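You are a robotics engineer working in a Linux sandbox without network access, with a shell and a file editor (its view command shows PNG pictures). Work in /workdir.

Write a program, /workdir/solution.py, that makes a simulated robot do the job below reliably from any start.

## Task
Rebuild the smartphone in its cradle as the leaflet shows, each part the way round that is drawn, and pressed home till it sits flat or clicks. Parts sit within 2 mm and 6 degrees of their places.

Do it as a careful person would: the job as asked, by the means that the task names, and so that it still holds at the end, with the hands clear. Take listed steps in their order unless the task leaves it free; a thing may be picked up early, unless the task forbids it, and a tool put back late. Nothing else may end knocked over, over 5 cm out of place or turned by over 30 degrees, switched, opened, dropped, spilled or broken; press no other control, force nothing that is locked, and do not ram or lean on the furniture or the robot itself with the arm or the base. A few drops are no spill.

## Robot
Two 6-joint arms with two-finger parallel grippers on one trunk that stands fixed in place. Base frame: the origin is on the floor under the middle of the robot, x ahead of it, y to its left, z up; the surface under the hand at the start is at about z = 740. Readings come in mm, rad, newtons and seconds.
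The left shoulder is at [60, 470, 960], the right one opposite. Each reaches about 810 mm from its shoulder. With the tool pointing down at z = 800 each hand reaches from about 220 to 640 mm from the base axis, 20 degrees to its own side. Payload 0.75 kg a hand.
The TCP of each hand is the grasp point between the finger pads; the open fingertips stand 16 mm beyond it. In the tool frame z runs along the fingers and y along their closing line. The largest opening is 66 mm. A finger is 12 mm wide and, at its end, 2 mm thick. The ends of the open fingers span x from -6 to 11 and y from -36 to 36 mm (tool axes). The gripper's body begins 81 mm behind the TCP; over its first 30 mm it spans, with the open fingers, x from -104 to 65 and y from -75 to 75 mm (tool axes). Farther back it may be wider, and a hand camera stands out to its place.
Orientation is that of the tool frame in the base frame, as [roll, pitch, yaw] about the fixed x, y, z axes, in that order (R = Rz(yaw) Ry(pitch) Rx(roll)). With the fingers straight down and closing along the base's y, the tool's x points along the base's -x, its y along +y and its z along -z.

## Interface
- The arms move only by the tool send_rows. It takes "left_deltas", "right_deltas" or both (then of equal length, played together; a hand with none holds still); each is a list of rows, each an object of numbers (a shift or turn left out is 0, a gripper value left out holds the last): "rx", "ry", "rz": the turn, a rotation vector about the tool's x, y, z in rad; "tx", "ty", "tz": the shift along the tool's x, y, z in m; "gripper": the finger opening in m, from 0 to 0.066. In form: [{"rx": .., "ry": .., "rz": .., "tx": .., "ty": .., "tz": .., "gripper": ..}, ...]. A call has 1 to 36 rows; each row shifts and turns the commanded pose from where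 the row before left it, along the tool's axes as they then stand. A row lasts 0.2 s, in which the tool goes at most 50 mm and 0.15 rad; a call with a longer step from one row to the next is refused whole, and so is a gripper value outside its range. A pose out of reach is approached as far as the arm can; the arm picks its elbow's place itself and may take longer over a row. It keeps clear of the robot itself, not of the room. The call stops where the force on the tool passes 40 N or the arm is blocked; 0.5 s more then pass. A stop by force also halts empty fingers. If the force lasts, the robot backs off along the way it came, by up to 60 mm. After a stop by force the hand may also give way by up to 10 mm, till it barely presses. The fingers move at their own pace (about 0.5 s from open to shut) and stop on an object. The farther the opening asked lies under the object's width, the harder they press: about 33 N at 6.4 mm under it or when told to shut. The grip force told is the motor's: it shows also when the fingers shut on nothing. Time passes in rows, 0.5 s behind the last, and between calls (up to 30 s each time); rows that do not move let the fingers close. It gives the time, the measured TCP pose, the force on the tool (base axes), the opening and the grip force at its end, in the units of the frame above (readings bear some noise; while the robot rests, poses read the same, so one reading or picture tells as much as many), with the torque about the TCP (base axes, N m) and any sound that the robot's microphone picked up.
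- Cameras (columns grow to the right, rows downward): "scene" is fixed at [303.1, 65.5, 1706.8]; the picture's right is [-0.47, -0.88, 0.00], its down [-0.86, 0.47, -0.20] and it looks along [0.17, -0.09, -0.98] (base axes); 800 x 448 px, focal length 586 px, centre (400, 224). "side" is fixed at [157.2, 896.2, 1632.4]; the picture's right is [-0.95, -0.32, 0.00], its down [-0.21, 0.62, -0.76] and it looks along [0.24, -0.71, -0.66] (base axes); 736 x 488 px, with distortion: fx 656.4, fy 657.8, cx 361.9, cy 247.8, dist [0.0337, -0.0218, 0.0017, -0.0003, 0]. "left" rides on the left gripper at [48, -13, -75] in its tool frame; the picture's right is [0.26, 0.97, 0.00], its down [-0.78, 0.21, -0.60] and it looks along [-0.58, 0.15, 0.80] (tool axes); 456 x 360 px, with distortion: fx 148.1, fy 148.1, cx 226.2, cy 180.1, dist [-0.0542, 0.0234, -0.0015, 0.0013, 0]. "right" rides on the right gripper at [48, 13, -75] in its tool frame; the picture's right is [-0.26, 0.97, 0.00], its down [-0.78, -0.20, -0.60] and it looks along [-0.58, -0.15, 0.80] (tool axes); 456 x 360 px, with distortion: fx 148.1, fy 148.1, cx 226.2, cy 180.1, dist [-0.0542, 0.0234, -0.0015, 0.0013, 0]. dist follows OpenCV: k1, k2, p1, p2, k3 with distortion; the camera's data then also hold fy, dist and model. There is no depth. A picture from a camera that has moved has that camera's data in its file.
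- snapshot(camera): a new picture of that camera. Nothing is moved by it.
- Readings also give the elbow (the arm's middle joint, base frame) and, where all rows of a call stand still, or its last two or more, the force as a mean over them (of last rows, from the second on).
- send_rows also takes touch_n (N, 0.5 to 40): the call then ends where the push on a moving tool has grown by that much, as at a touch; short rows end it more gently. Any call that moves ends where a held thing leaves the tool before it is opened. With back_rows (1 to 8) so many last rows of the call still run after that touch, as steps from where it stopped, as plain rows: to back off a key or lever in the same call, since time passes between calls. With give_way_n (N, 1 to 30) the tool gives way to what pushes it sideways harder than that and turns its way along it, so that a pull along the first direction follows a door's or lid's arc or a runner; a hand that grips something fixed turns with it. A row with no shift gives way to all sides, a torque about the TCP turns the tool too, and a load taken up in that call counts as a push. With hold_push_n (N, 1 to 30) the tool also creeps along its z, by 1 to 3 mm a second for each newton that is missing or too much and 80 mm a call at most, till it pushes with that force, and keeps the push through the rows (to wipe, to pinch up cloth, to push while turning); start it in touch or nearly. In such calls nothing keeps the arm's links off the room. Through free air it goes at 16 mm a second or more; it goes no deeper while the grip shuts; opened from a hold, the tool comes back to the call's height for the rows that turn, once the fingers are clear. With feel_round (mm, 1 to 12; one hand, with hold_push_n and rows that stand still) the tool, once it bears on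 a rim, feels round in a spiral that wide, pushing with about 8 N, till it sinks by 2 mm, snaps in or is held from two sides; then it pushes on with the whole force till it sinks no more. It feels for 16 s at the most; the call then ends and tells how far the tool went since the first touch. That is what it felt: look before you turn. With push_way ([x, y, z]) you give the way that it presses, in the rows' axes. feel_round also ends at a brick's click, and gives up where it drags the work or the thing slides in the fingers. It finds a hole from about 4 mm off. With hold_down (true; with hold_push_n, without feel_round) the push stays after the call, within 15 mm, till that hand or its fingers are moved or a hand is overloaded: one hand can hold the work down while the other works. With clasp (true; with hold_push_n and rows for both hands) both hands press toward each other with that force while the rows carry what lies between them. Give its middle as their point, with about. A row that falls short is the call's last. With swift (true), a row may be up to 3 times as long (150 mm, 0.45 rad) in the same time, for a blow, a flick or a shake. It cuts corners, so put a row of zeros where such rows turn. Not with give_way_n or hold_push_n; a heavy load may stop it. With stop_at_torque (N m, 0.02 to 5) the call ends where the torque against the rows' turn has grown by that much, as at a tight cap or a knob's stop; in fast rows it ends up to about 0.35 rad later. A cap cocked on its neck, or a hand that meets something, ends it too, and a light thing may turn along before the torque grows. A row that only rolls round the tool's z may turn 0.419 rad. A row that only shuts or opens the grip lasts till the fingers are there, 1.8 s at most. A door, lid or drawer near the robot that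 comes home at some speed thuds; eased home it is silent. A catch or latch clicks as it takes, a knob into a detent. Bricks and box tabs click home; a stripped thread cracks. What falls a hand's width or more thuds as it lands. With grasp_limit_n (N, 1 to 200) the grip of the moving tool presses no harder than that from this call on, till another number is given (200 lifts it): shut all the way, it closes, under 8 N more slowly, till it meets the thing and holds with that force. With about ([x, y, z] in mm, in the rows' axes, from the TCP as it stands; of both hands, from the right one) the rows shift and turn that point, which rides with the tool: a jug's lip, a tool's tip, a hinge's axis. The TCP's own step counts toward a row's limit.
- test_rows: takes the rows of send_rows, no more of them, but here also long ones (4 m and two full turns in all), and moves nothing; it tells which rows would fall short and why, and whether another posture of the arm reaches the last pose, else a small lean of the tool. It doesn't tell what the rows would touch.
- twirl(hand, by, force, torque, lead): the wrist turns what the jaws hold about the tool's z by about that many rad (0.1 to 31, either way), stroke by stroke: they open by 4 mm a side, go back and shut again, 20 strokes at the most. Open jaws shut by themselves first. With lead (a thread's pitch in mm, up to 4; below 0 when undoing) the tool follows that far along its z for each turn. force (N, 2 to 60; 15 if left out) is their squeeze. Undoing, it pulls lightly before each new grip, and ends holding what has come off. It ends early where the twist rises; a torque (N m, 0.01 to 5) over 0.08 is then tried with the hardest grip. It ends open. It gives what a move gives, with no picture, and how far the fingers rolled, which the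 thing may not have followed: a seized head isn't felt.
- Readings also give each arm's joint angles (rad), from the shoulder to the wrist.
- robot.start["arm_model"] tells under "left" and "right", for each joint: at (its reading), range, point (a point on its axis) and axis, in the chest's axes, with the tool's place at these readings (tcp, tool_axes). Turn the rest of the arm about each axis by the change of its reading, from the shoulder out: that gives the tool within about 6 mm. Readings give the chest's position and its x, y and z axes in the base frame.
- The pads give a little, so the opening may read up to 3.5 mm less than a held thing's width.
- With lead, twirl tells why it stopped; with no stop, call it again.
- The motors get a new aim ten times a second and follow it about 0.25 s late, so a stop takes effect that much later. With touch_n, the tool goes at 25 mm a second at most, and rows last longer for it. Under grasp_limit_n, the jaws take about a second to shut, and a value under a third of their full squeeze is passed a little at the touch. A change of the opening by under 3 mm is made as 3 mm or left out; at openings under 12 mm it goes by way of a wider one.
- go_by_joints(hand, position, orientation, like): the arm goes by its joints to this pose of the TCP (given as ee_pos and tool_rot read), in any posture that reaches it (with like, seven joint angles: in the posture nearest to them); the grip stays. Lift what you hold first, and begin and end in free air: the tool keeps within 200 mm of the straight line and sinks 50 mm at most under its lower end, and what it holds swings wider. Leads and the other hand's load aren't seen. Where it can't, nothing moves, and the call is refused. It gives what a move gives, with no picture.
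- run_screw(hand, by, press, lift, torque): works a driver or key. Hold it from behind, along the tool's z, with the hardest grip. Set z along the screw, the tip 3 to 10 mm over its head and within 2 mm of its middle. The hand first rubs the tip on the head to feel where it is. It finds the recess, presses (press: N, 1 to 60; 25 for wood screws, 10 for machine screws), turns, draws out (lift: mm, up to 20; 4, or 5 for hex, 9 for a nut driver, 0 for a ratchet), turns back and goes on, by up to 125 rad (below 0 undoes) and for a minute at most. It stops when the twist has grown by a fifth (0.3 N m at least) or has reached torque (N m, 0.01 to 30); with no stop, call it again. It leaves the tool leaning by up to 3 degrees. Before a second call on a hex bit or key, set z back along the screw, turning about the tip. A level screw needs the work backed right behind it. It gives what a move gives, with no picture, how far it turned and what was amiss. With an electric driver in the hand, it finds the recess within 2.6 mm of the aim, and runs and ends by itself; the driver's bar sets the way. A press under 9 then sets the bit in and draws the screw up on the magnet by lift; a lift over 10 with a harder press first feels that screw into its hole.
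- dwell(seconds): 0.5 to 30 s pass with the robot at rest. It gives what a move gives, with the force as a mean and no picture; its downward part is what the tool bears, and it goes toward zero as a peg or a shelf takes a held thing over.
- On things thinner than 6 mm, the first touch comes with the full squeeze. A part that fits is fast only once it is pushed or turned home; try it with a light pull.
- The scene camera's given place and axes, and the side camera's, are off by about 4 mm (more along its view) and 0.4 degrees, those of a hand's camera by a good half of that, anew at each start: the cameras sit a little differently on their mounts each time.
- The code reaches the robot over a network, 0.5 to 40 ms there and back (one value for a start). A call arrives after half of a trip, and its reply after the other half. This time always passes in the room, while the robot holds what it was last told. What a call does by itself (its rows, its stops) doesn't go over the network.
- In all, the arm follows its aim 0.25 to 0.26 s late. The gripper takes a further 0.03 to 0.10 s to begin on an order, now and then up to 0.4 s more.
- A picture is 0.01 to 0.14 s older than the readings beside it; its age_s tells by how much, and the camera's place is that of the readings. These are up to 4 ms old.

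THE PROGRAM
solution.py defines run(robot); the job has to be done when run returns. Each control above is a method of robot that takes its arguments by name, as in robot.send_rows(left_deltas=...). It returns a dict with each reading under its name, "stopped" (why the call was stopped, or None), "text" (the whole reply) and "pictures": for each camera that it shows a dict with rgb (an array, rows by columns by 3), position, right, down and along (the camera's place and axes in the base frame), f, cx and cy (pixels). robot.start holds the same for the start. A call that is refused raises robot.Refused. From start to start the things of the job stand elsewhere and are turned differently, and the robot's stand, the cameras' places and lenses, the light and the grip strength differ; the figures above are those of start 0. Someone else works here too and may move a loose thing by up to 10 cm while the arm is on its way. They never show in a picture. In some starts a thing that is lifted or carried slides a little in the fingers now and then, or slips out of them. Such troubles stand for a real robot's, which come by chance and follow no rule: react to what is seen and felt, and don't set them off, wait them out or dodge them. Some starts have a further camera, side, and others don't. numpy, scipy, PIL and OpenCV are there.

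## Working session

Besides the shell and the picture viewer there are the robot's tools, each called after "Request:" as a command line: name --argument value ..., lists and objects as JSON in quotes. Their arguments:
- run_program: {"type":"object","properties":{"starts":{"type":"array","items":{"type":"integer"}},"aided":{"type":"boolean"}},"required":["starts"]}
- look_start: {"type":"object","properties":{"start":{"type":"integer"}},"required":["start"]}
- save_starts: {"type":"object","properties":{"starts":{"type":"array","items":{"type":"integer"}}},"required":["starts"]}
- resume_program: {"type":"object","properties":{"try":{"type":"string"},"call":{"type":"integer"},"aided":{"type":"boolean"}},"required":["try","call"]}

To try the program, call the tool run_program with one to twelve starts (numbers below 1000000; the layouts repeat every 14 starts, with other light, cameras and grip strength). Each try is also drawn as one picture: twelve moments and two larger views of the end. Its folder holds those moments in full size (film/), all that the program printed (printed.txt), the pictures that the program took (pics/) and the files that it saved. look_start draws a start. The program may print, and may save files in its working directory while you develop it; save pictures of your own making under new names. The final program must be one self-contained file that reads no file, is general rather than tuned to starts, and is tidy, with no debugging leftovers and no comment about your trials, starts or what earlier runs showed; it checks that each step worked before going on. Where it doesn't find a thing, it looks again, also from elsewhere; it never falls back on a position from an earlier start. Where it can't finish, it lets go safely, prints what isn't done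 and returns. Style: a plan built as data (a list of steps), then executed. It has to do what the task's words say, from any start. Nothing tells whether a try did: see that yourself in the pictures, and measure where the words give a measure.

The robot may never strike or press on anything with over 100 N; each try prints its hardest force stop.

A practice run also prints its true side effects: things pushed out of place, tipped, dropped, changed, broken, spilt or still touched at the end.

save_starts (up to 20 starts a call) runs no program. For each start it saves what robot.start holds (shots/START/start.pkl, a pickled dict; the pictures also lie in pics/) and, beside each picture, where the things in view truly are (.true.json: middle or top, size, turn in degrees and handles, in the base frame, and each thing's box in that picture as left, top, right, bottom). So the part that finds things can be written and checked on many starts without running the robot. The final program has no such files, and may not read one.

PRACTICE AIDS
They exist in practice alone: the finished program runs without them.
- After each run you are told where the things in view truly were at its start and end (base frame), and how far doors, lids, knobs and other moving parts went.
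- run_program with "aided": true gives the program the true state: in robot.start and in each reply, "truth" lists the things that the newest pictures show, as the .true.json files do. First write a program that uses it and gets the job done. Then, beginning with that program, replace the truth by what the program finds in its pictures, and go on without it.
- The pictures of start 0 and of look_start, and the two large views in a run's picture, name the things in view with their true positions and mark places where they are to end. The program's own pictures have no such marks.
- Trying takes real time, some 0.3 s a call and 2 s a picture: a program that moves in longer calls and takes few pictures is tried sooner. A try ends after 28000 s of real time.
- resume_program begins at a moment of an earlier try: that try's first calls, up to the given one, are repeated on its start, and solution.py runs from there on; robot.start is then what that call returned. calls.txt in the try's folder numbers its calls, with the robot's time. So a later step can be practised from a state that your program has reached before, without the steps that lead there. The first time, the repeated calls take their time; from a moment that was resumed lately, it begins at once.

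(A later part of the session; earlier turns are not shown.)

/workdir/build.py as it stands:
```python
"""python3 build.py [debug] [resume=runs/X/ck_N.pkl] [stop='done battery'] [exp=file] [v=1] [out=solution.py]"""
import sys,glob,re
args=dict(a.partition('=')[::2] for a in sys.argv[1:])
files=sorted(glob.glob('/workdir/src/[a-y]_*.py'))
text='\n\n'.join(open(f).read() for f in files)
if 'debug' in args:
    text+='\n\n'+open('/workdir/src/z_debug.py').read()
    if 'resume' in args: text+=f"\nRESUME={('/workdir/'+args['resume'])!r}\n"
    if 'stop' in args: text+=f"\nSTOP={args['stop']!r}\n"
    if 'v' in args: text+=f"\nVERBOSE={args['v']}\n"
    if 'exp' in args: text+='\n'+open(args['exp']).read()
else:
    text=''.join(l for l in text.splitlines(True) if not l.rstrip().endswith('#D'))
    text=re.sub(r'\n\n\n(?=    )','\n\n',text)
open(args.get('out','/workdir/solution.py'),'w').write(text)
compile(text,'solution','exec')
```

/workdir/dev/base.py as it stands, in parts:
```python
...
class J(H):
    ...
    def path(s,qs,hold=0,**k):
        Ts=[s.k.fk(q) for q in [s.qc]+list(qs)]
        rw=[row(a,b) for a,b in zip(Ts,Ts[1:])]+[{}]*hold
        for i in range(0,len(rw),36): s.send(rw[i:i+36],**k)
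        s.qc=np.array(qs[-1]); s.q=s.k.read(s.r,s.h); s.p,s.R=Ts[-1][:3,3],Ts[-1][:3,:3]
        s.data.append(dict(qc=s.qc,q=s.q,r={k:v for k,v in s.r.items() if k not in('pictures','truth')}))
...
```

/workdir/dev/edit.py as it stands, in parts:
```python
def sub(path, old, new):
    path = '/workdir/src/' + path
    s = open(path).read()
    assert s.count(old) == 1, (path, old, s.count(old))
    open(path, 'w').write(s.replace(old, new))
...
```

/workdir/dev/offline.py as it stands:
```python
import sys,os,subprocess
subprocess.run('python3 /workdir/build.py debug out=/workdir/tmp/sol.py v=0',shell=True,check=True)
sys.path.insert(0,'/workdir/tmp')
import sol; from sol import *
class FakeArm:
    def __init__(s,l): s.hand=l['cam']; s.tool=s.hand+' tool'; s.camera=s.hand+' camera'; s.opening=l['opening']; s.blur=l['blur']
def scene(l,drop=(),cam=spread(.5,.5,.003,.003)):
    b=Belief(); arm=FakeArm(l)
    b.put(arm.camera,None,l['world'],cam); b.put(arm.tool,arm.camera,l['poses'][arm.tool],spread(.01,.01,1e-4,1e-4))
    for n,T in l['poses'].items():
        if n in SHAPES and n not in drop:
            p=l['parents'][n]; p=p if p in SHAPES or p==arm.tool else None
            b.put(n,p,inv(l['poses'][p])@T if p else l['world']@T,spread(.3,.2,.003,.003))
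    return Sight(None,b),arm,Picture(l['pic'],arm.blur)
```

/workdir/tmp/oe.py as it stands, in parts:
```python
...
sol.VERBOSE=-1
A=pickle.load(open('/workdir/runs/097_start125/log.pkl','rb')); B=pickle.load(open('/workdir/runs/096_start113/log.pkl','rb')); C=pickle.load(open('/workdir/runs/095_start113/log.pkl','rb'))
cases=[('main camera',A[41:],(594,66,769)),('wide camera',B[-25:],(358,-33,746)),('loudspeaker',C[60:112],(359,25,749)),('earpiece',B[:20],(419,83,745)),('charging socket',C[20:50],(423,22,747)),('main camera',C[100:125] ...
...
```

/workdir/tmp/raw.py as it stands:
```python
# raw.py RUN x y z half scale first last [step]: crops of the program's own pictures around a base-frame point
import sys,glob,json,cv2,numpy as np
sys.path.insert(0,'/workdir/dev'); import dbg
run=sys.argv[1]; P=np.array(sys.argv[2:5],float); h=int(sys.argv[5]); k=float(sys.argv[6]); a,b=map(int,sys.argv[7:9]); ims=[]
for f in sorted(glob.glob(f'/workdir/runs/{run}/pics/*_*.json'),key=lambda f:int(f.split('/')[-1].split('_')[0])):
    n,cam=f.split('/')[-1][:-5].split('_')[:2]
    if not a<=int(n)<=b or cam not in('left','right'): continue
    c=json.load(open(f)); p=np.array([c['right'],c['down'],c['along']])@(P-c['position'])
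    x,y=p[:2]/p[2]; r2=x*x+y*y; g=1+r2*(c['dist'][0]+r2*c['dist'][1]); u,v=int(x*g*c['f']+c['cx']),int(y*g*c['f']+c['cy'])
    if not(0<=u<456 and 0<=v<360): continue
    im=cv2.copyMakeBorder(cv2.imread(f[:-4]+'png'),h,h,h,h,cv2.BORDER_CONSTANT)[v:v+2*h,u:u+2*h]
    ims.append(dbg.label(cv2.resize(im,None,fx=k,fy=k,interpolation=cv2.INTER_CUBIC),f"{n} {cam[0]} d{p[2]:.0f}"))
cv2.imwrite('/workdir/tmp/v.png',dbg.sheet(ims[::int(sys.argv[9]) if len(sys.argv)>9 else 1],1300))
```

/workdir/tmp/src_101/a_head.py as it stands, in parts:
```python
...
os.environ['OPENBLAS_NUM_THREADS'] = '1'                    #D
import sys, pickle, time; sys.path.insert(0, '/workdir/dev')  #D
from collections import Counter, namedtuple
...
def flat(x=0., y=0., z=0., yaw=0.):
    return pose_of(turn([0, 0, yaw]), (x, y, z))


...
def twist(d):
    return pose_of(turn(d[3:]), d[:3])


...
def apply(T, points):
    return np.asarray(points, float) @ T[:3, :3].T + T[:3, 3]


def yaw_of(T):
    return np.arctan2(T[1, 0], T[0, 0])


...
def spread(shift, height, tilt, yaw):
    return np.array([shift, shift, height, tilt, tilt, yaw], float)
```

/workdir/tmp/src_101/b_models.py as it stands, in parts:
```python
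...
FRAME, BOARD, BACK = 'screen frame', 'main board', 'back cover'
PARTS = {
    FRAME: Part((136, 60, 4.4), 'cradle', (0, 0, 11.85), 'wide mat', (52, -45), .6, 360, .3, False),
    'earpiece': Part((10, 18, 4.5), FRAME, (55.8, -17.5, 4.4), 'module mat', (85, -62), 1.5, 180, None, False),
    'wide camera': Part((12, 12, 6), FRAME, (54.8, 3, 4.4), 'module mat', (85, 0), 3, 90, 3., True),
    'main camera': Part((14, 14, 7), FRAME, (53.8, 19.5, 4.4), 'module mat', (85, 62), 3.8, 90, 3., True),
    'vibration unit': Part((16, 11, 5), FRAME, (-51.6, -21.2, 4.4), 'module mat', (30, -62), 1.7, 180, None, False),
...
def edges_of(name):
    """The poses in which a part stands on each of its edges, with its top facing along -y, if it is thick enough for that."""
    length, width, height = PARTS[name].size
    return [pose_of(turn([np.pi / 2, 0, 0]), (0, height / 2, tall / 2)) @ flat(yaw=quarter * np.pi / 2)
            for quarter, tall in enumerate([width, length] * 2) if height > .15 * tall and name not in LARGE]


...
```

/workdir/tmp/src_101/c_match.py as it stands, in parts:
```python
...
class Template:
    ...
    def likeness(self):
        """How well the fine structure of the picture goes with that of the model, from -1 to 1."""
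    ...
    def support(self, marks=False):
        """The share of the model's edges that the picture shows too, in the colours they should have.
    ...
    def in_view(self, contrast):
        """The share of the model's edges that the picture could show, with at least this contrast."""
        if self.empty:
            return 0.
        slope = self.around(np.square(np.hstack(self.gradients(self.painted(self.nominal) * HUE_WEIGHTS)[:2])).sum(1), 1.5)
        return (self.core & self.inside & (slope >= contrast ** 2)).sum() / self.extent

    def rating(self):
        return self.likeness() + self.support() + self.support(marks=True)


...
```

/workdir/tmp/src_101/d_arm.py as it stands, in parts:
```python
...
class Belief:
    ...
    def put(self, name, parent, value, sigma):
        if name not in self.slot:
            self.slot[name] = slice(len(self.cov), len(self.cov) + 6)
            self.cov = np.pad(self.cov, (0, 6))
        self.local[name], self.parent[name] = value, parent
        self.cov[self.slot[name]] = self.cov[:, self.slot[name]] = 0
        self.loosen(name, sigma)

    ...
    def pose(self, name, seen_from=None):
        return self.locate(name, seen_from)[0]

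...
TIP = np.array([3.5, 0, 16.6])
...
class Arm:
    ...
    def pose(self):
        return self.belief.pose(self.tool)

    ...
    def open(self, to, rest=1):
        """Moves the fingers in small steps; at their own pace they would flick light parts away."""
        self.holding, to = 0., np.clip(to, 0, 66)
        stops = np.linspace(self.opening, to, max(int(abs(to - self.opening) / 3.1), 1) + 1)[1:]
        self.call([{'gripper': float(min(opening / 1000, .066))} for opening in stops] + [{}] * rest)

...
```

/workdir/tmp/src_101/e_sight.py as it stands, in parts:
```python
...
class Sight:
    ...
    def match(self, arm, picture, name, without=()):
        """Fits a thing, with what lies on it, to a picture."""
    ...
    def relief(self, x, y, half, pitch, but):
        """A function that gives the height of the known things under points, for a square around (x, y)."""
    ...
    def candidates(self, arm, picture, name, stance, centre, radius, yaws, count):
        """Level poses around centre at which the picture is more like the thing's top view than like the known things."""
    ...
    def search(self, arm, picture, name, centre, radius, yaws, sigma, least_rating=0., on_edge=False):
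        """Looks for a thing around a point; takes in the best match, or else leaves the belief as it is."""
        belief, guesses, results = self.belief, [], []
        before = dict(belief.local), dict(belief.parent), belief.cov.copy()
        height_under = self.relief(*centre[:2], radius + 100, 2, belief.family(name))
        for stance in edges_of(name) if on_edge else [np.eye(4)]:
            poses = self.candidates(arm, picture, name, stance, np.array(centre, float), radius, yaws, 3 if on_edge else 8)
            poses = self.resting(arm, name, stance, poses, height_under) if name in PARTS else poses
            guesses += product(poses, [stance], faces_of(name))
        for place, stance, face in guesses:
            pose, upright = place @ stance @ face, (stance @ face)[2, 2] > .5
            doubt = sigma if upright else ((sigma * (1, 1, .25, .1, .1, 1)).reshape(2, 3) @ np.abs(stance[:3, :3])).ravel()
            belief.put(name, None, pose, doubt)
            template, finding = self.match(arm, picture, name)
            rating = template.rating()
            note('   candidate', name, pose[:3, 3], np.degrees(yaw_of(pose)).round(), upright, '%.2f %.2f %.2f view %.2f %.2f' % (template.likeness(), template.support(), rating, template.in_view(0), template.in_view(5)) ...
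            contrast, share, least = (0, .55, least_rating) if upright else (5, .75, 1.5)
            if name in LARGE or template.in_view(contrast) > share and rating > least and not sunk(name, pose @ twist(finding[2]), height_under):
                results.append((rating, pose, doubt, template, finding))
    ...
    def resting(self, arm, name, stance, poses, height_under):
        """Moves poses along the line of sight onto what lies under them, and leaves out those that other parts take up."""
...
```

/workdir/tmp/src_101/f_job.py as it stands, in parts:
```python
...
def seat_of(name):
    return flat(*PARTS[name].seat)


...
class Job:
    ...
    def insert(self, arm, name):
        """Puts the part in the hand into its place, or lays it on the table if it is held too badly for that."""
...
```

View /workdir/tmp/v.png

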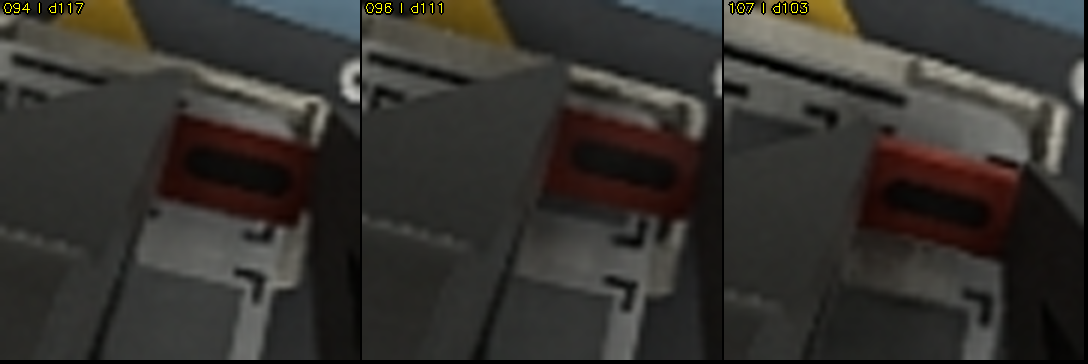

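```bash
cd /workdir && time python3 tmp/oe.py; cat src/c_match.py
```

```text
main cam 7s -- r1.19 s0.56 v0.81 | -- r1.41 s0.61 v1.00 | -- r0.97 s0.21 v0.97 | -- r1.25 s0.53 v0.79
wide cam 3s -- r1.41 s0.39 v0.67 | -- r1.39 s0.43 v0.72
loudspea 12s -- r0.42 s0.27 v0.61 | -- r0.67 s0.35 v0.65 | -- r0.57 s0.24 v0.63 | OK d4 y-99 r1.61 s0.62 v1.00 | -- r0.74 s0.37 v0.67 | OK d5 y-99 r1.62 s0.63 v1.00
earpiece 9s OK d1 y83 r1.89 s0.91 v1.00 | OK d2 y-97 r1.83 s0.87 v1.00 | -- r1.17 s0.50 v0.43 | OK d2 y-97 r1.81 s0.86 v1.00 | OK d2 y-98 r1.97 s0.79 v1.00
charging 13s OK d3 y38 r1.73 s0.68 v1.00 | OK d3 y-141 r1.78 s0.75 v1.00 | OK d3 y-142 r1.98 s0.72 v1.00 | -- r0.87 s0.18 v0.62 | OK d2 y-142 r1.94 s0.69 v1.00 | -- r1.34 s0.63 v1.00 | OK d3 y-140 r1.53 s0.68 v1.00
main cam 5s OK d2 y80 r1.74 s0.79 v1.00 | OK d2 y81 r1.73 s0.80 v1.00 | -- r0.71 s0.21 v0.95
# ------------------------------------------------------------------------------------------------ matching

RGB_TO_YCC = np.array([[.299, .587, .114], [-.169, -.331, .5], [.5, -.419, -.081]], np.float32) * 1.7
HUE_WEIGHTS = np.float32([1, 2, 2])


def colour_of(paint):
    name, _, side = paint.partition('|')
    return RGB_TO_YCC @ np.array(PAINTS.get(name, (0, 0, 0)), np.float32) * (.72 if side else 1)


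def smooth(image, sigma):
    return cv2.GaussianBlur(image, (0, 0), sigma)


def grow(mask, by):
    return cv2.dilate(mask.astype(np.uint8), cv2.getStructuringElement(cv2.MORPH_ELLIPSE, (2 * by + 1,) * 2)) > 0


def raster(bodies, x0, y0, pitch, width, height):
    """Draws (shape, pose in the camera) pairs on a grid of the plane z = 1.

    Returns each pixel's face number, its inverse depth, and the paint and body number of each face."""
    xs = (x0 + pitch * np.arange(width)).astype(np.float32)
    ys = (y0 + pitch * np.arange(height)).astype(np.float32)
    near, face = np.zeros((height, width), np.float32), np.zeros((height, width), np.int16)
    drawn = [(UNKNOWN, -1)]
    for body, (shape, T) in enumerate(bodies):
        corners, normals, first = apply(T, shape.corners), shape.normals @ T[:3, :3].T, shape.first[:-1]
        offsets = np.sum(normals * corners[first], 1)
        cells = (corners[:, :2] / np.maximum(corners[:, 2:], 1e-3) - (x0, y0)) / pitch
        low = np.clip(np.ceil(np.minimum.reduceat(cells, first)), 0, (width, height)).astype(int)
        high = np.clip(np.floor(np.maximum.reduceat(cells, first)) + 1, 0, (width, height)).astype(int)
        behind = np.minimum.reduceat(corners[:, 2], first) < 1
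        low[behind], high[behind] = 0, (width, height)
        edges = np.cross(corners[shape.next], corners)
        edges[np.abs(edges[:, 0]) < 1e-9, 0] = 1e-9
        slope, start, is_left = -edges[:, 1:2] / edges[:, :1], -edges[:, 2:] / edges[:, :1], edges[:, :1] > 0
        planes = (normals / np.minimum(offsets, -1e-3)[:, None]).astype(np.float32)
        facing = (offsets < -1e-3) & (high > low).all(1) & (np.maximum.reduceat(corners[:, 2], first) > 1)
        for f in np.flatnonzero(facing):
            ring = slice(shape.first[f], shape.first[f + 1])
            box = slice(low[f, 1], high[f, 1]), slice(low[f, 0], high[f, 0])
            x, y = xs[box[1]], ys[box[0]]
            cut = slope[ring] * y + start[ring]
            left = np.where(is_left[ring], cut, -1e9).max(0).astype(np.float32)[:, None]
            right = np.where(is_left[ring], 1e9, cut).min(0).astype(np.float32)[:, None]
            nearness = (planes[f, 1] * y + planes[f, 2])[:, None] + planes[f, 0] * x
            front = (x >= left) & (x <= right) & (nearness > near[box])
            np.copyto(near[box], nearness, where=front)
            np.copyto(face[box], len(drawn), where=front)
            drawn.append((shape.paints[f], body))
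    return face, near, drawn


def from_above(bodies, x, y, half, pitch):
    """The paints, and each pixel's paint number and height, in a square around (x, y); columns run along x, rows along y."""
    size, distance, level = 2 * int(half / pitch) + 1, 15000., apply(bodies[0][1], bodies[0][0].corners[0])[2]
    view, corner = inv(pose_of(np.diag([1., -1, -1]), (x, y, level + distance))), -(size // 2) * pitch / distance
    face, near, drawn = raster([(shape, view @ T) for shape, T in bodies], corner, corner, pitch / distance, size, size)
    paints, numbers = np.unique([paint.partition('|')[0] for paint, _ in drawn], return_inverse=True)
    return paints, numbers[face[::-1]], level + distance - 1 / np.maximum(near[::-1], .5 / distance)


class Picture:
    def __init__(self, taken, blur=.7):
        self.image = taken['rgb'].astype(np.float32) @ RGB_TO_YCC.T
        self.focal = np.array([taken['f'], taken.get('fy', taken['f'])])
        self.centre = np.array([taken['cx'], taken['cy']])
        self.size = np.array(self.image.shape[1::-1])
        self.distortion = taken.get('dist', (0, 0, 0, 0, 0))
        U, _, V = np.linalg.svd(np.array([taken['right'], taken['down'], taken['along']], float).T)
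        self.pose = pose_of(U @ V, taken['position'])
        self.blur, self.levels = blur, {}

    def sample(self, points, step):
        """The colours at which points in the camera's axes show, smoothed for a step in pixels, and which are in view."""
        if step not in self.levels:
            self.levels[step] = smooth(self.image, .8 * np.sqrt(step * step - 1)) if step > 1 else self.image
        x, y = (points[:, :2] / np.maximum(points[:, 2:], 1)).T
        k1, k2, p1, p2, _ = self.distortion
        r2 = np.minimum(x * x + y * y, 6)
        gain = 1 + r2 * (k1 + k2 * r2)
        u = self.focal[0] * (x * gain + 2 * p1 * x * y + p2 * (r2 + 2 * x * x)) + self.centre[0]
        v = self.focal[1] * (y * gain + p1 * (r2 + 2 * y * y) + 2 * p2 * x * y) + self.centre[1]
        inside = (u > 1) & (u < self.size[0] - 2) & (v > 1) & (v < self.size[1] - 2)
        u, v = (np.resize(a.astype(np.float32), (len(points) // 256 + 1, 256)) for a in (u, v))
        colours = cv2.remap(self.levels[step], u, v, cv2.INTER_CUBIC, borderMode=cv2.BORDER_REPLICATE)
        return colours.reshape(-1, 3)[:len(points)], inside


class Template:
    """The models as the camera should see them, kept for a band of pixels along the edges of the moving ones."""

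    def __init__(self, picture, moving, still, step):
        self.picture, self.step, self.empty = picture, step, True
        self.pitch = pitch = step / picture.focal[0]
        corners = np.vstack([apply(T, shape.corners) for shape, T in moving])
        seen = corners[:, :2] / np.maximum(corners[:, 2:], 5)
        self.low = low = np.maximum(seen.min(0) - 6 * pitch, -picture.centre / picture.focal)
        high = np.minimum(seen.max(0) + 6 * pitch, (picture.size - picture.centre) / picture.focal)
        width, height = np.ceil((high - low) / pitch).astype(int)
        self.size = height, width
        if min(self.size) < 8:
            return
        fine, blur = (3, picture.blur) if step == 1 else (2, .8)
        face, near, drawn = raster(moving + still, *(low - pitch * (fine - 1) / (2 * fine)), pitch / fine, width * fine, height * fine)
        drawn = [(UNKNOWN if step == 1 and paint.startswith(SHADOWY) else paint, body) for paint, body in drawn]
        paints = [UNKNOWN] + sorted({paint for paint, _ in drawn} - {UNKNOWN})
        label = np.array([paints.index(paint) for paint, _ in drawn], np.uint8)[face]
        mine = np.array([0 <= body < len(moving) for _, body in drawn])[face]

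        def pooled(mask):
            return cv2.resize(mask.view(np.uint8) * 255, (width, height), interpolation=cv2.INTER_AREA) > 0

        square, reach = np.ones((3, 3), np.uint8), int(1.5 + 1.5 * blur)
        own = cv2.dilate(near * mine, square)
        edges = pooled((cv2.dilate(label, square) != cv2.erode(label, square)) & (own > 0))
        known = ~grow(pooled((label == 0) | ~mine & (own > 0) & (near > own * 1.012)), reach)
        known[[0, 1, -2, -1]] = known[:, [0, 1, -2, -1]] = False
        band = grow(edges, reach + 2) & known
        self.at, self.core, self.extent = np.nonzero(band), grow(edges, reach)[band], grow(edges, reach).sum()
        if self.core.sum() < 20:
            return
        self.empty, count = False, len(self.core)
        own, mine = (layer[fine // 2::fine, fine // 2::fine] for layer in (own, mine))
        self.label, self.palette = label[fine // 2::fine, fine // 2::fine], np.array([colour_of(p) for p in paints])  #D
        self.inner = ~grow(~mine, reach + 1)[band]
        nearness = np.where(mine, cv2.dilate(own, square), cv2.dilate(own, np.ones((2 * reach + 5,) * 2, np.uint8)))[band]
        self.points = np.c_[low[0] + pitch * self.at[1], low[1] + pitch * self.at[0], np.ones(count)] / np.maximum(nearness, 1e-4)[:, None]
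        slot = np.full(self.size, -1)
        slot[band] = np.arange(count)
        beside = (slot[self.at[0] + dy, self.at[1] + dx] for dy, dx in ((0, 1), (0, -1), (1, 0), (-1, 0)))
        self.beside = [np.where(other < 0, slot[band], other) for other in beside]
        shares, colours = [], []
        self.kept = []  #D
        for number, box in enumerate(ndimage.find_objects(label), 1):
            if box is None:
                continue
            y, x = (slice(max(b.start // fine - reach - 2, 0), min(b.stop // fine + reach + 3, n)) for b, n in zip(box, self.size))
            rows = slot[y, x]
            if rows.max() >= 0:
                patch = (label[y.start * fine:y.stop * fine, x.start * fine:x.stop * fine] == number).astype(np.float32)
                patch = smooth(cv2.resize(patch, rows.shape[::-1], interpolation=cv2.INTER_AREA), blur)
                shares.append(np.zeros((2, count), np.float32))
                shares[-1][:, rows[rows >= 0]] = patch[rows >= 0], (smooth(patch, .9) if step == 1 else patch)[rows >= 0]
                colours.append(colour_of(paints[number]))
                self.kept.append(paints[number])  #D
        self.bright_share, self.hue_share = np.stack(shares, 2)
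        self.colours = self.nominal = np.array(colours)
        self.trust = np.ones(count, np.float32)

    def painted(self, colours):
        return np.hstack([self.bright_share @ colours[:, :1], self.hue_share @ colours[:, 1:]])

    def gradients(self, values):
        east, west, south, north = (values[other] for other in self.beside)
        return (east - west) / 2, (south - north) / 2, east + west + south + north - 4 * values

    def around(self, values, sigma):
        sheet = np.zeros(self.size + values.shape[1:], np.float32)
        sheet[self.at] = values
        box = (int(2.4 * sigma) | 1,) * 2
        return (smooth(sheet, sigma) if sigma < 2 else cv2.blur(cv2.blur(sheet, box), box))[self.at]

    def explain(self, shift, freedom):
        """What is left of the picture once light and paints are fitted, with the moving bodies shifted."""
        image, self.inside = self.picture.sample(apply(shift, self.points), self.step)
        weight = self.inside * (self.trust + .02)
        sums = self.around(np.c_[weight * image[:, 0], weight * (self.bright_share @ self.colours[:, 0])], 5) + 1e-2
        shade = sums[:, 0] / sums[:, 1]
        level = (weight @ image[:, 0] + 1) / (weight @ (self.bright_share @ self.nominal[:, 0]) + 1)
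        image /= (np.clip(shade * (weight.sum() + 1e-6) / (weight @ shade + 1e-6), .3, 3) * level)[:, None]
        if freedom:
            ridge, fitted = 1.5 / freedom, []
            for share, channels in ((self.bright_share, slice(0, 1)), (self.hue_share, slice(1, 3))):
                weighted = (share * weight[:, None]).T
                fitted.append(np.linalg.solve(weighted @ share + ridge * np.eye(len(weighted)),
                                              weighted @ image[:, channels] + ridge * self.nominal[:, channels]))
            self.colours = np.hstack(fitted).astype(np.float32)
        self.image, self.model = image, self.painted(self.colours)
        return image - self.model

    def normal_equations(self, shift, anchor, freedom, scale):
        """Least squares for a further shift, counted in the axes of anchor."""
        rest = self.explain(shift, freedom)
        gx, gy, bend = self.gradients(self.model)
        slope = (gx * gx + gy * gy).sum(1)
        use = self.core & self.inside & (slope > 12)
        bend = bend[:, 0] * use
        self.softer = float((self.trust * bend) @ rest[:, 0] / ((self.trust * bend) @ bend + 1e3))
        rest[:, 0] -= self.softer * bend
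        local = self.around(np.c_[(rest * rest).sum(1), slope], .8)
        self.trust = (1 / (1 + local[:, 0] / (3 * scale ** 2 + .5 * local[:, 1]))).astype(np.float32)
        points, weight, gx, gy, rest = self.points[use], self.trust[use] / (1 + slope[use] / 2500), gx[use], gy[use], rest[use]
        flows = []
        for axis in (0, 1):
            way = np.zeros_like(points)
            way[:, axis], way[:, 2] = 1, -points[:, axis] / points[:, 2]
            way /= self.pitch * points[:, 2:]
            flows.append(np.hstack([way @ anchor[:3, :3], np.cross(points - anchor[:3, 3], way) @ anchor[:3, :3]]))
        U, V = flows
        self.last = use, weight, U, V, gx, gy, rest  #D
        xx, xy, yy = ((weight * (a * b).sum(1))[:, None] for a, b in ((gx, gx), (gx, gy), (gy, gy)))
        noise = 8 * max(weight @ (rest * rest).sum(1) / (weight.sum() + 1e-6), 30)
        return ((U.T @ (xx * U + xy * V) + V.T @ (xy * U + yy * V)) / noise,
                -(U.T @ (weight * (gx * rest).sum(1)) + V.T @ (weight * (gy * rest).sum(1))) / noise)

    def likeness(self):
        """How well the fine structure of the picture goes with that of the model, from -1 to 1."""
        if self.empty:
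            return 0.
        inside = self.inside[:, None].astype(np.float32)
        weight = self.around(inside[:, 0], 2.5)[:, None] + 1e-3
        a, b = ((layer - self.around(layer * inside, 2.5) / weight) * inside * self.core[:, None] * HUE_WEIGHTS
                for layer in (self.image, self.painted(.2 * self.nominal + .8 * self.colours)))
        return float((a * b).sum() / np.sqrt((a * a).sum() * (b * b).sum() + 1e-6))

    def support(self, marks=False):
        """The share of the model's edges that the picture shows too, in the colours they should have.

        With marks, only the edges inside the outline count, and against the model if they hardly show."""
        if self.empty:
            return 0.
        seen, drawn = (np.hstack(self.gradients(layer * HUE_WEIGHTS)[:2]) for layer in (self.image, self.painted(self.nominal)))
        power = (drawn * drawn).sum(1)
        weight = self.core * self.inside * (self.inner if marks else 1) * power / (power + 60)
        return float(weight @ (2 * (seen * drawn).sum(1) / ((seen * seen).sum(1) + power + 1e-3) - .25 * marks) / (weight.sum() + 5))

    def in_view(self, contrast):
        """The share of the model's edges that the picture could show, with at least this contrast."""
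        if self.empty:
            return 0.
        slope = self.around(np.square(np.hstack(self.gradients(self.painted(self.nominal) * HUE_WEIGHTS)[:2])).sum(1), 1.5)
        return (self.core & self.inside & (slope >= contrast ** 2)).sum() / self.extent

    def rating(self):
        return self.likeness() + self.support() + self.support(marks=True)


def align(picture, moving, still, anchor, prior, steps):
    """Shifts the moving bodies, as one, till they match the picture; all poses are in the camera's axes.

    Returns the shift in the axes of anchor, the information that the picture gives on it, and the last template."""
    stiffness, shift, information = np.linalg.inv(prior), np.eye(4), np.zeros((6, 6))
    for step in steps:
        now, further = anchor @ shift, np.eye(4)
        template = Template(picture, [(shape, now @ inv(anchor) @ T) for shape, T in moving], still, step)
        for i in range(0 if template.empty else 9):
            freedom, scale = (1 if i else .05, 8) if step == 1 else (.03 * (i > 2), 16)
            information, pull = template.normal_equations(now @ further @ inv(now), now, freedom, scale)
            change = np.linalg.solve(information + stiffness, pull - stiffness @ untwist(shift @ further))
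            further = further @ twist(change)
            if i > 1 and change @ information @ change < .1:
                break
        shift = shift @ further
    return untwist(shift), information, template
real	1m5.732s
user	0m48.979s
sys	0m1.058s
```

```bash
cd /workdir && ls runs/097_start125/*.pkl | tr '\n' ' '; cat runs/097_start125/printed.txt | cut -c1-200 | tail -22; cat dev/edit.py; python3 tmp/raw.py 097_start125 594 66 769 30 4 200 330
```

```text
runs/097_start125/ck_10.pkl runs/097_start125/ck_105.pkl runs/097_start125/ck_116.pkl runs/097_start125/ck_136.pkl runs/097_start125/ck_153.pkl runs/097_start125/ck_166.pkl runs/097_start125/ck_182.pkl runs/097_start125/ck_200.pkl runs/097_start125/ck_201.pkl runs/097_start125/ck_27.pkl runs/097_start125/ck_41.pkl runs/097_start125/ck_61.pkl runs/097_start125/ck_81.pkl runs/097_start125/log.pkl <run_path>.Dropped

During handling of the above exception, another exception occurred:

Traceback (most recent call last):
  File "solution.py", line 1778, in run
    try: experiment(job)
         ~~~~~~~~~~^^^^^
  File "solution.py", line 1767, in experiment
    action(job, *names)
    ~~~~~~^^^^^^^^^^^^^
  File "solution.py", line 1644, in fit
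    elif self.carry(name, leg):
         ~~~~~~~~~~^^^^^^^^^^^
  File "solution.py", line 1550, in carry
    self.find(name)
    ~~~~~~~~~^^^^^^
  File "solution.py", line 1185, in find
    raise Unfinished(f'the {name} was not found')
<run_path>.Unfinished: the main camera was not found

END calls 259 pictures 66 cpu 69
def sub(path, old, new):
    path = '/workdir/src/' + path
    s = open(path).read()
    assert s.count(old) == 1, (path, old, s.count(old))
    open(path, 'w').write(s.replace(old, new))
def between(path, first, last, new):
    path = '/workdir/src/' + path
    s = open(path).read()
    a = s.index(first); b = s.index(last, a) if last else len(s)
    open(path, 'w').write(s[:a] + new + s[b:])
```

View /workdir/tmp/v.png

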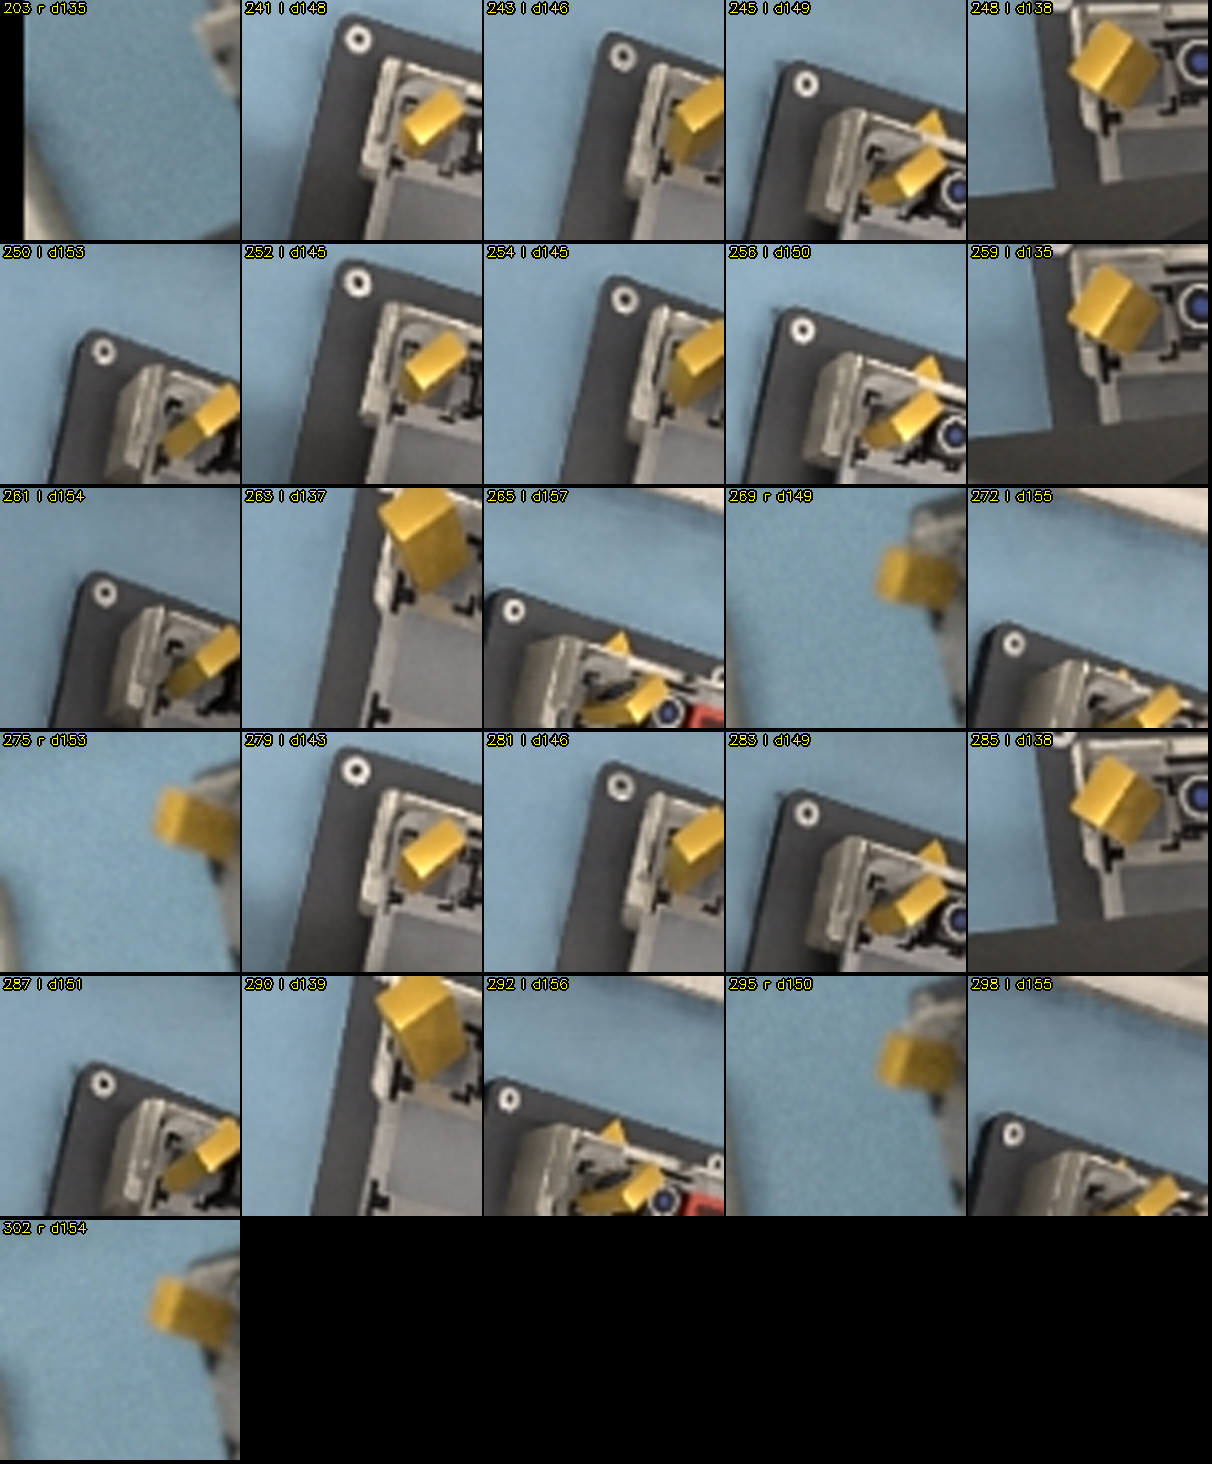

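```bash
cd /workdir && cat > tmp/oe3.py <<'E'
import sys; sys.path.insert(0,'/workdir/dev')
from offline import *
sol.VERBOSE=-1
A=pickle.load(open('/workdir/runs/097_start125/log.pkl','rb'))
name='main camera'; true=np.array((594,66,769))
L=A[41:]
# rate the true stance over yaw in every picture
for i,l in enumerate(L[:14]):
    s,arm,pic=scene(l); b=s.belief
    seat=b.pose(FRAME)@seat_of(name)
    rows=[]
    for yaw in np.radians(np.arange(0,360,20)):
        best=None
        for dx,dy in ((0,0),):
            st=edges_of(name)[0]
            b.put(name,None,flat(seat[0,3]+dx,seat[1,3]+dy,seat[2,3],yaw)@st,((spread(4,2.5,.05,.15) * (1, 1, .25, .1, .1, 1)).reshape(2, 3) @ np.abs(st[:3, :3])).ravel())
            t,f=s.match(arm,pic,name); P=b.pose(name)@twist(f[2]); c=apply(P,(0,0,3.5))
            rows.append((t.rating(),t.likeness(),t.support(),t.in_view(5),*(c-seat[:3,3]),np.degrees(np.arctan2(P[1,2],P[0,2]))))
    rows.sort(reverse=True)
    print(i,l['cam'],np.array(rows[0]),np.array(rows[1]))
E
python3 tmp/oe3.py
```

```text
0 left [   1.61    0.79    0.7     0.8     0.25    0.61    6.97 -129.71] [ 1.57  0.79  0.73  0.79  0.29  0.62  6.96 50.06]
1 left [ 1.86  0.81  0.77  0.69  0.1   0.82  6.92 49.64] [   1.65    0.79    0.63    0.7     0.06    0.71    6.94 -130.4 ]
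2 left [ 1.9   0.86  0.71  0.81  0.54  1.26  6.96 50.18] [   1.73    0.86    0.68    0.81    0.64    1.29    6.97 -129.81]
3 left [ 1.7   0.79  0.66  0.68 -0.37 -0.46  6.92 52.3 ] [ 1.19  0.61  0.51  0.67 -0.16 -1.02  6.89 67.6 ]
4 left [   1.61    0.86    0.76    0.76    0.4     1.27    6.95 -131.79] [ 1.61  0.86  0.76  0.76  0.42  1.26  6.94 48.3 ]
5 left [   1.53    0.75    0.66    0.83   -0.22    0.13    6.96 -128.9 ] [ 1.48  0.75  0.68  0.83 -0.17  0.17  6.96 51.07]
6 left [ 1.8   0.8   0.76  0.72  0.52  0.41  6.93 50.57] [   1.61    0.78    0.62    0.73    0.44    0.4     6.94 -129.08]
7 left [ 1.86  0.84  0.7   0.83  0.2   1.46  6.95 50.5 ] [   1.69    0.84    0.67    0.83    0.26    1.47    6.95 -129.59]
8 left [ 1.82  0.85  0.71  0.68 -0.69  0.14  6.84 52.38] [ 1.24  0.68  0.56  0.65 -0.53 -0.42  6.79 68.97]
9 left [   1.49    0.8     0.71    0.77    0.48    1.1     6.93 -131.88] [ 1.48  0.8   0.71  0.76  0.52  1.1   6.93 48.32]
10 left [ 1.78  0.83  0.65  0.62  0.17 -0.05  6.79 52.28] [ 1.42  0.71  0.58  0.69 -0.08 -0.97  6.97 89.94]
11 left [ 2.16  0.89  0.76  0.82  0.11  2.3   6.81 50.02] [   1.84    0.88    0.66    0.82    0.3     2.36    6.85 -130.31]
12 right [ 2.13  0.91  0.78  0.79  1.5   3.27  6.78 60.08] [ 2.11  0.91  0.79  0.76  1.79  3.16  6.74 43.01]
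13 left [ 1.97  0.88  0.78  0.81  0.32  1.13  6.88 48.51] [   1.74    0.87    0.71    0.81    0.42    1.25    6.88 -131.13]
```

```bash
cd /workdir && cat > tmp/oe4.py <<'E'
import sys; sys.path.insert(0,'/workdir/dev')
from offline import *
sol.VERBOSE=-1
A=pickle.load(open('/workdir/runs/097_start125/log.pkl','rb'))
name='main camera'
L=A[41:]
for i,l in enumerate(L[:14]):
    s,arm,pic=scene(l); b=s.belief
    seat=b.pose(FRAME)@seat_of(name)
    tip=apply(l['world']@l['poses'][l['cam']+' tool'],TIP)
    b.put(name,None,flat(300,300,740),spread(1,1,.1,.1))
    centre=np.array((tip[0]+15,tip[1],752.)); st=edges_of(name)[0]
    h=s.relief(*centre[:2],175,2,[name])
    poses=s.candidates(arm,pic,name,st,centre,75,np.radians(np.arange(-90,90,15)),3)
    rest=s.resting(arm,name,st,poses,h)
    print(i,(seat[:2,3]-centre[:2]).round(),'|',*[np.r_[p[:3,3]-seat[:3,3],np.degrees(yaw_of(p))].round() for p in poses],'|',*[np.r_[p[:3,3]-seat[:3,3],np.degrees(yaw_of(p))].round() for p in rest])
E
python3 tmp/oe4.py
```

```text
0 [30. -1.] | [  8.  -1. -10. -60.] [  7.  -2. -10.   0.] [  2.   3. -10. -15.] | [  3.   0.   0. -60.] [ 3. -1.  0.  0.] [ -2.   4.   0. -15.]
1 [76. -2.] | [-57. -26. -10.  30.] [-51. -22. -10.  30.] [-57. -14. -10. -30.] | [-60. -23.   0.  30.] [-55. -19.   0.  30.] [-60. -12.   0. -30.]
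2 [ 33. -81.] | [-22.  15. -10.   0.] [-10.  34. -10.   0.] [ 29.  21. -10. -75.] | [-20.  12. -16.   0.] [ -6.  29. -22.   0.] [ 32.  18. -15. -75.]
3 [32. 79.] | [ -58. -126.  -10.  -30.] [ -14. -142.  -10.  -15.] [ -64. -126.  -10.   15.] | [ -58. -132.  -22.  -30.] [ -10. -148.  -22.  -15.] [ -65. -131.  -22.   15.]
4 [ 77. -78.] | [-140.  129.  -10.  -15.] [-31.  34. -10.   0.] [-132.  128.  -10.    0.] | [-143.  132.  -22.  -15.] [-25.  30. -22.   0.] [-134.  131.  -22.    0.]
5 [33. -2.] | [  7.  -1. -10. -60.] [  7.  -3. -10.   0.] [  4.  -0. -10.  60.] | [  2.   0.   0. -60.] [ 2. -1.  0.  0.] [-0.  1.  0. 60.]
6 [76.  0.] | [-57. -26. -10.  30.] [-57. -14. -10. -30.] [-51. -22. -10.  30.] | [-61. -23.   0.  30.] [-61. -12.   0. -30.] [-55. -20.   0.  30.]
7 [ 34. -81.] | [ 29.  21. -10.  75.] [-23.  15. -10.   0.] [-13.  34. -10.   0.] | [ 33.  18. -16.  75.] [-21.  12. -16.   0.] [ -9.  29. -22.   0.]
8 [30. 79.] | [ -13. -141.  -10.    0.] [ -56. -127.  -10.  -30.] [ -90. -128.  -10.    0.] | [ -10. -147.  -22.    0.] [ -57. -132.  -22.  -30.] [ -93. -134.  -22.    0.]
9 [ 78. -79.] | [ -3.  34. -10.   0.] [-18.  34. -10.   0.] [-143.  131.  -10.  -15.] | [  5.  29. -22.   0.] [-11.  29. -22.   0.] [-145.  134.  -22.  -15.]
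10 [75. 78.] | [-58. -26. -10.  30.] [-58. -14. -10. -30.] [-51. -22. -10.  30.] | [-61. -28.   0.  30.] [-61. -17.   0. -30.] [-55. -25.   0.  30.]
11 [  35. -159.] | [-39. 103. -10. -45.] [-45. 107. -10. -15.] [-37.  97. -10.  75.] | [-37.  98. -22. -45.] [-43. 102. -22. -15.] [-35.  91. -22.  75.]
12 [ 37. 157.] | [ -40. -202.  -10.  -90.] [ -43. -197.  -10.  -15.] [ -41. -202.  -10.   75.] | [ -39. -203.  -16.  -90.] [ -42. -198.  -16.  -15.] [ -40. -203.  -16.   75.]
13 [  76. -162.] | [-79. 107. -10. -45.] [-86. 112. -10. -15.] [-78. 100. -10.  75.] | [-77. 102. -22. -45.] [-84. 107. -22. -15.] [-75.  94. -22.  75.]
```

```bash
cd /workdir && cat > tmp/ed.py <<'E'
from edit import *
sub('e_sight.py', """            poses = self.resting(arm, name, stance, poses, height_under) if name in PARTS else poses
""", """            poses = self.resting(arm, name, stance, poses, height_under) if name in PARTS else poses
            if on_edge and poses:
                poses += [poses[0] @ flat(yaw=yaw) for yaw in np.radians(np.arange(20, 180, 20))]
""")
E
PYTHONPATH=dev python3 tmp/ed.py && time python3 tmp/oe.py
```

```text
main cam 24s -- r1.72 s0.67 v0.72 | -- r1.53 s0.45 v1.00 | -- r0.97 s0.21 v0.97 | OK d8 y-129 r1.59 s0.66 v0.78
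wide cam 13s -- r1.41 s0.39 v0.67 | -- r1.39 s0.43 v0.72
loudspea 50s -- r0.70 s0.24 v0.46 | -- r0.70 s0.28 v0.43 | -- r0.74 s0.29 v0.39 | OK d4 y-99 r1.61 s0.62 v1.00 | -- r0.94 s0.47 v0.69 | OK d5 y-99 r1.62 s0.63 v1.00
earpiece 28s OK d1 y83 r1.89 s0.91 v1.00 | OK d2 y-97 r1.83 s0.87 v1.00 | -- r1.17 s0.50 v0.43 | OK d2 y-97 r1.81 s0.86 v1.00 | OK d2 y-98 r1.97 s0.79 v1.00
charging 30s OK d3 y38 r1.73 s0.68 v1.00 | OK d3 y-141 r1.84 s0.75 v1.00 | OK d3 y-142 r1.97 s0.72 v1.00 | -- r0.87 s0.18 v0.62 | OK d2 y-142 r1.94 s0.69 v1.00 | -- r1.42 s0.66 v1.00 | OK d3 y-140 r1.53 s0.68 v1.00
main cam 17s OK d2 y80 r1.74 s0.79 v1.00 | OK d2 y81 r1.73 s0.80 v1.00 | -- r0.71 s0.21 v0.95
real	3m12.257s
user	2m43.503s
sys	0m1.402s
```

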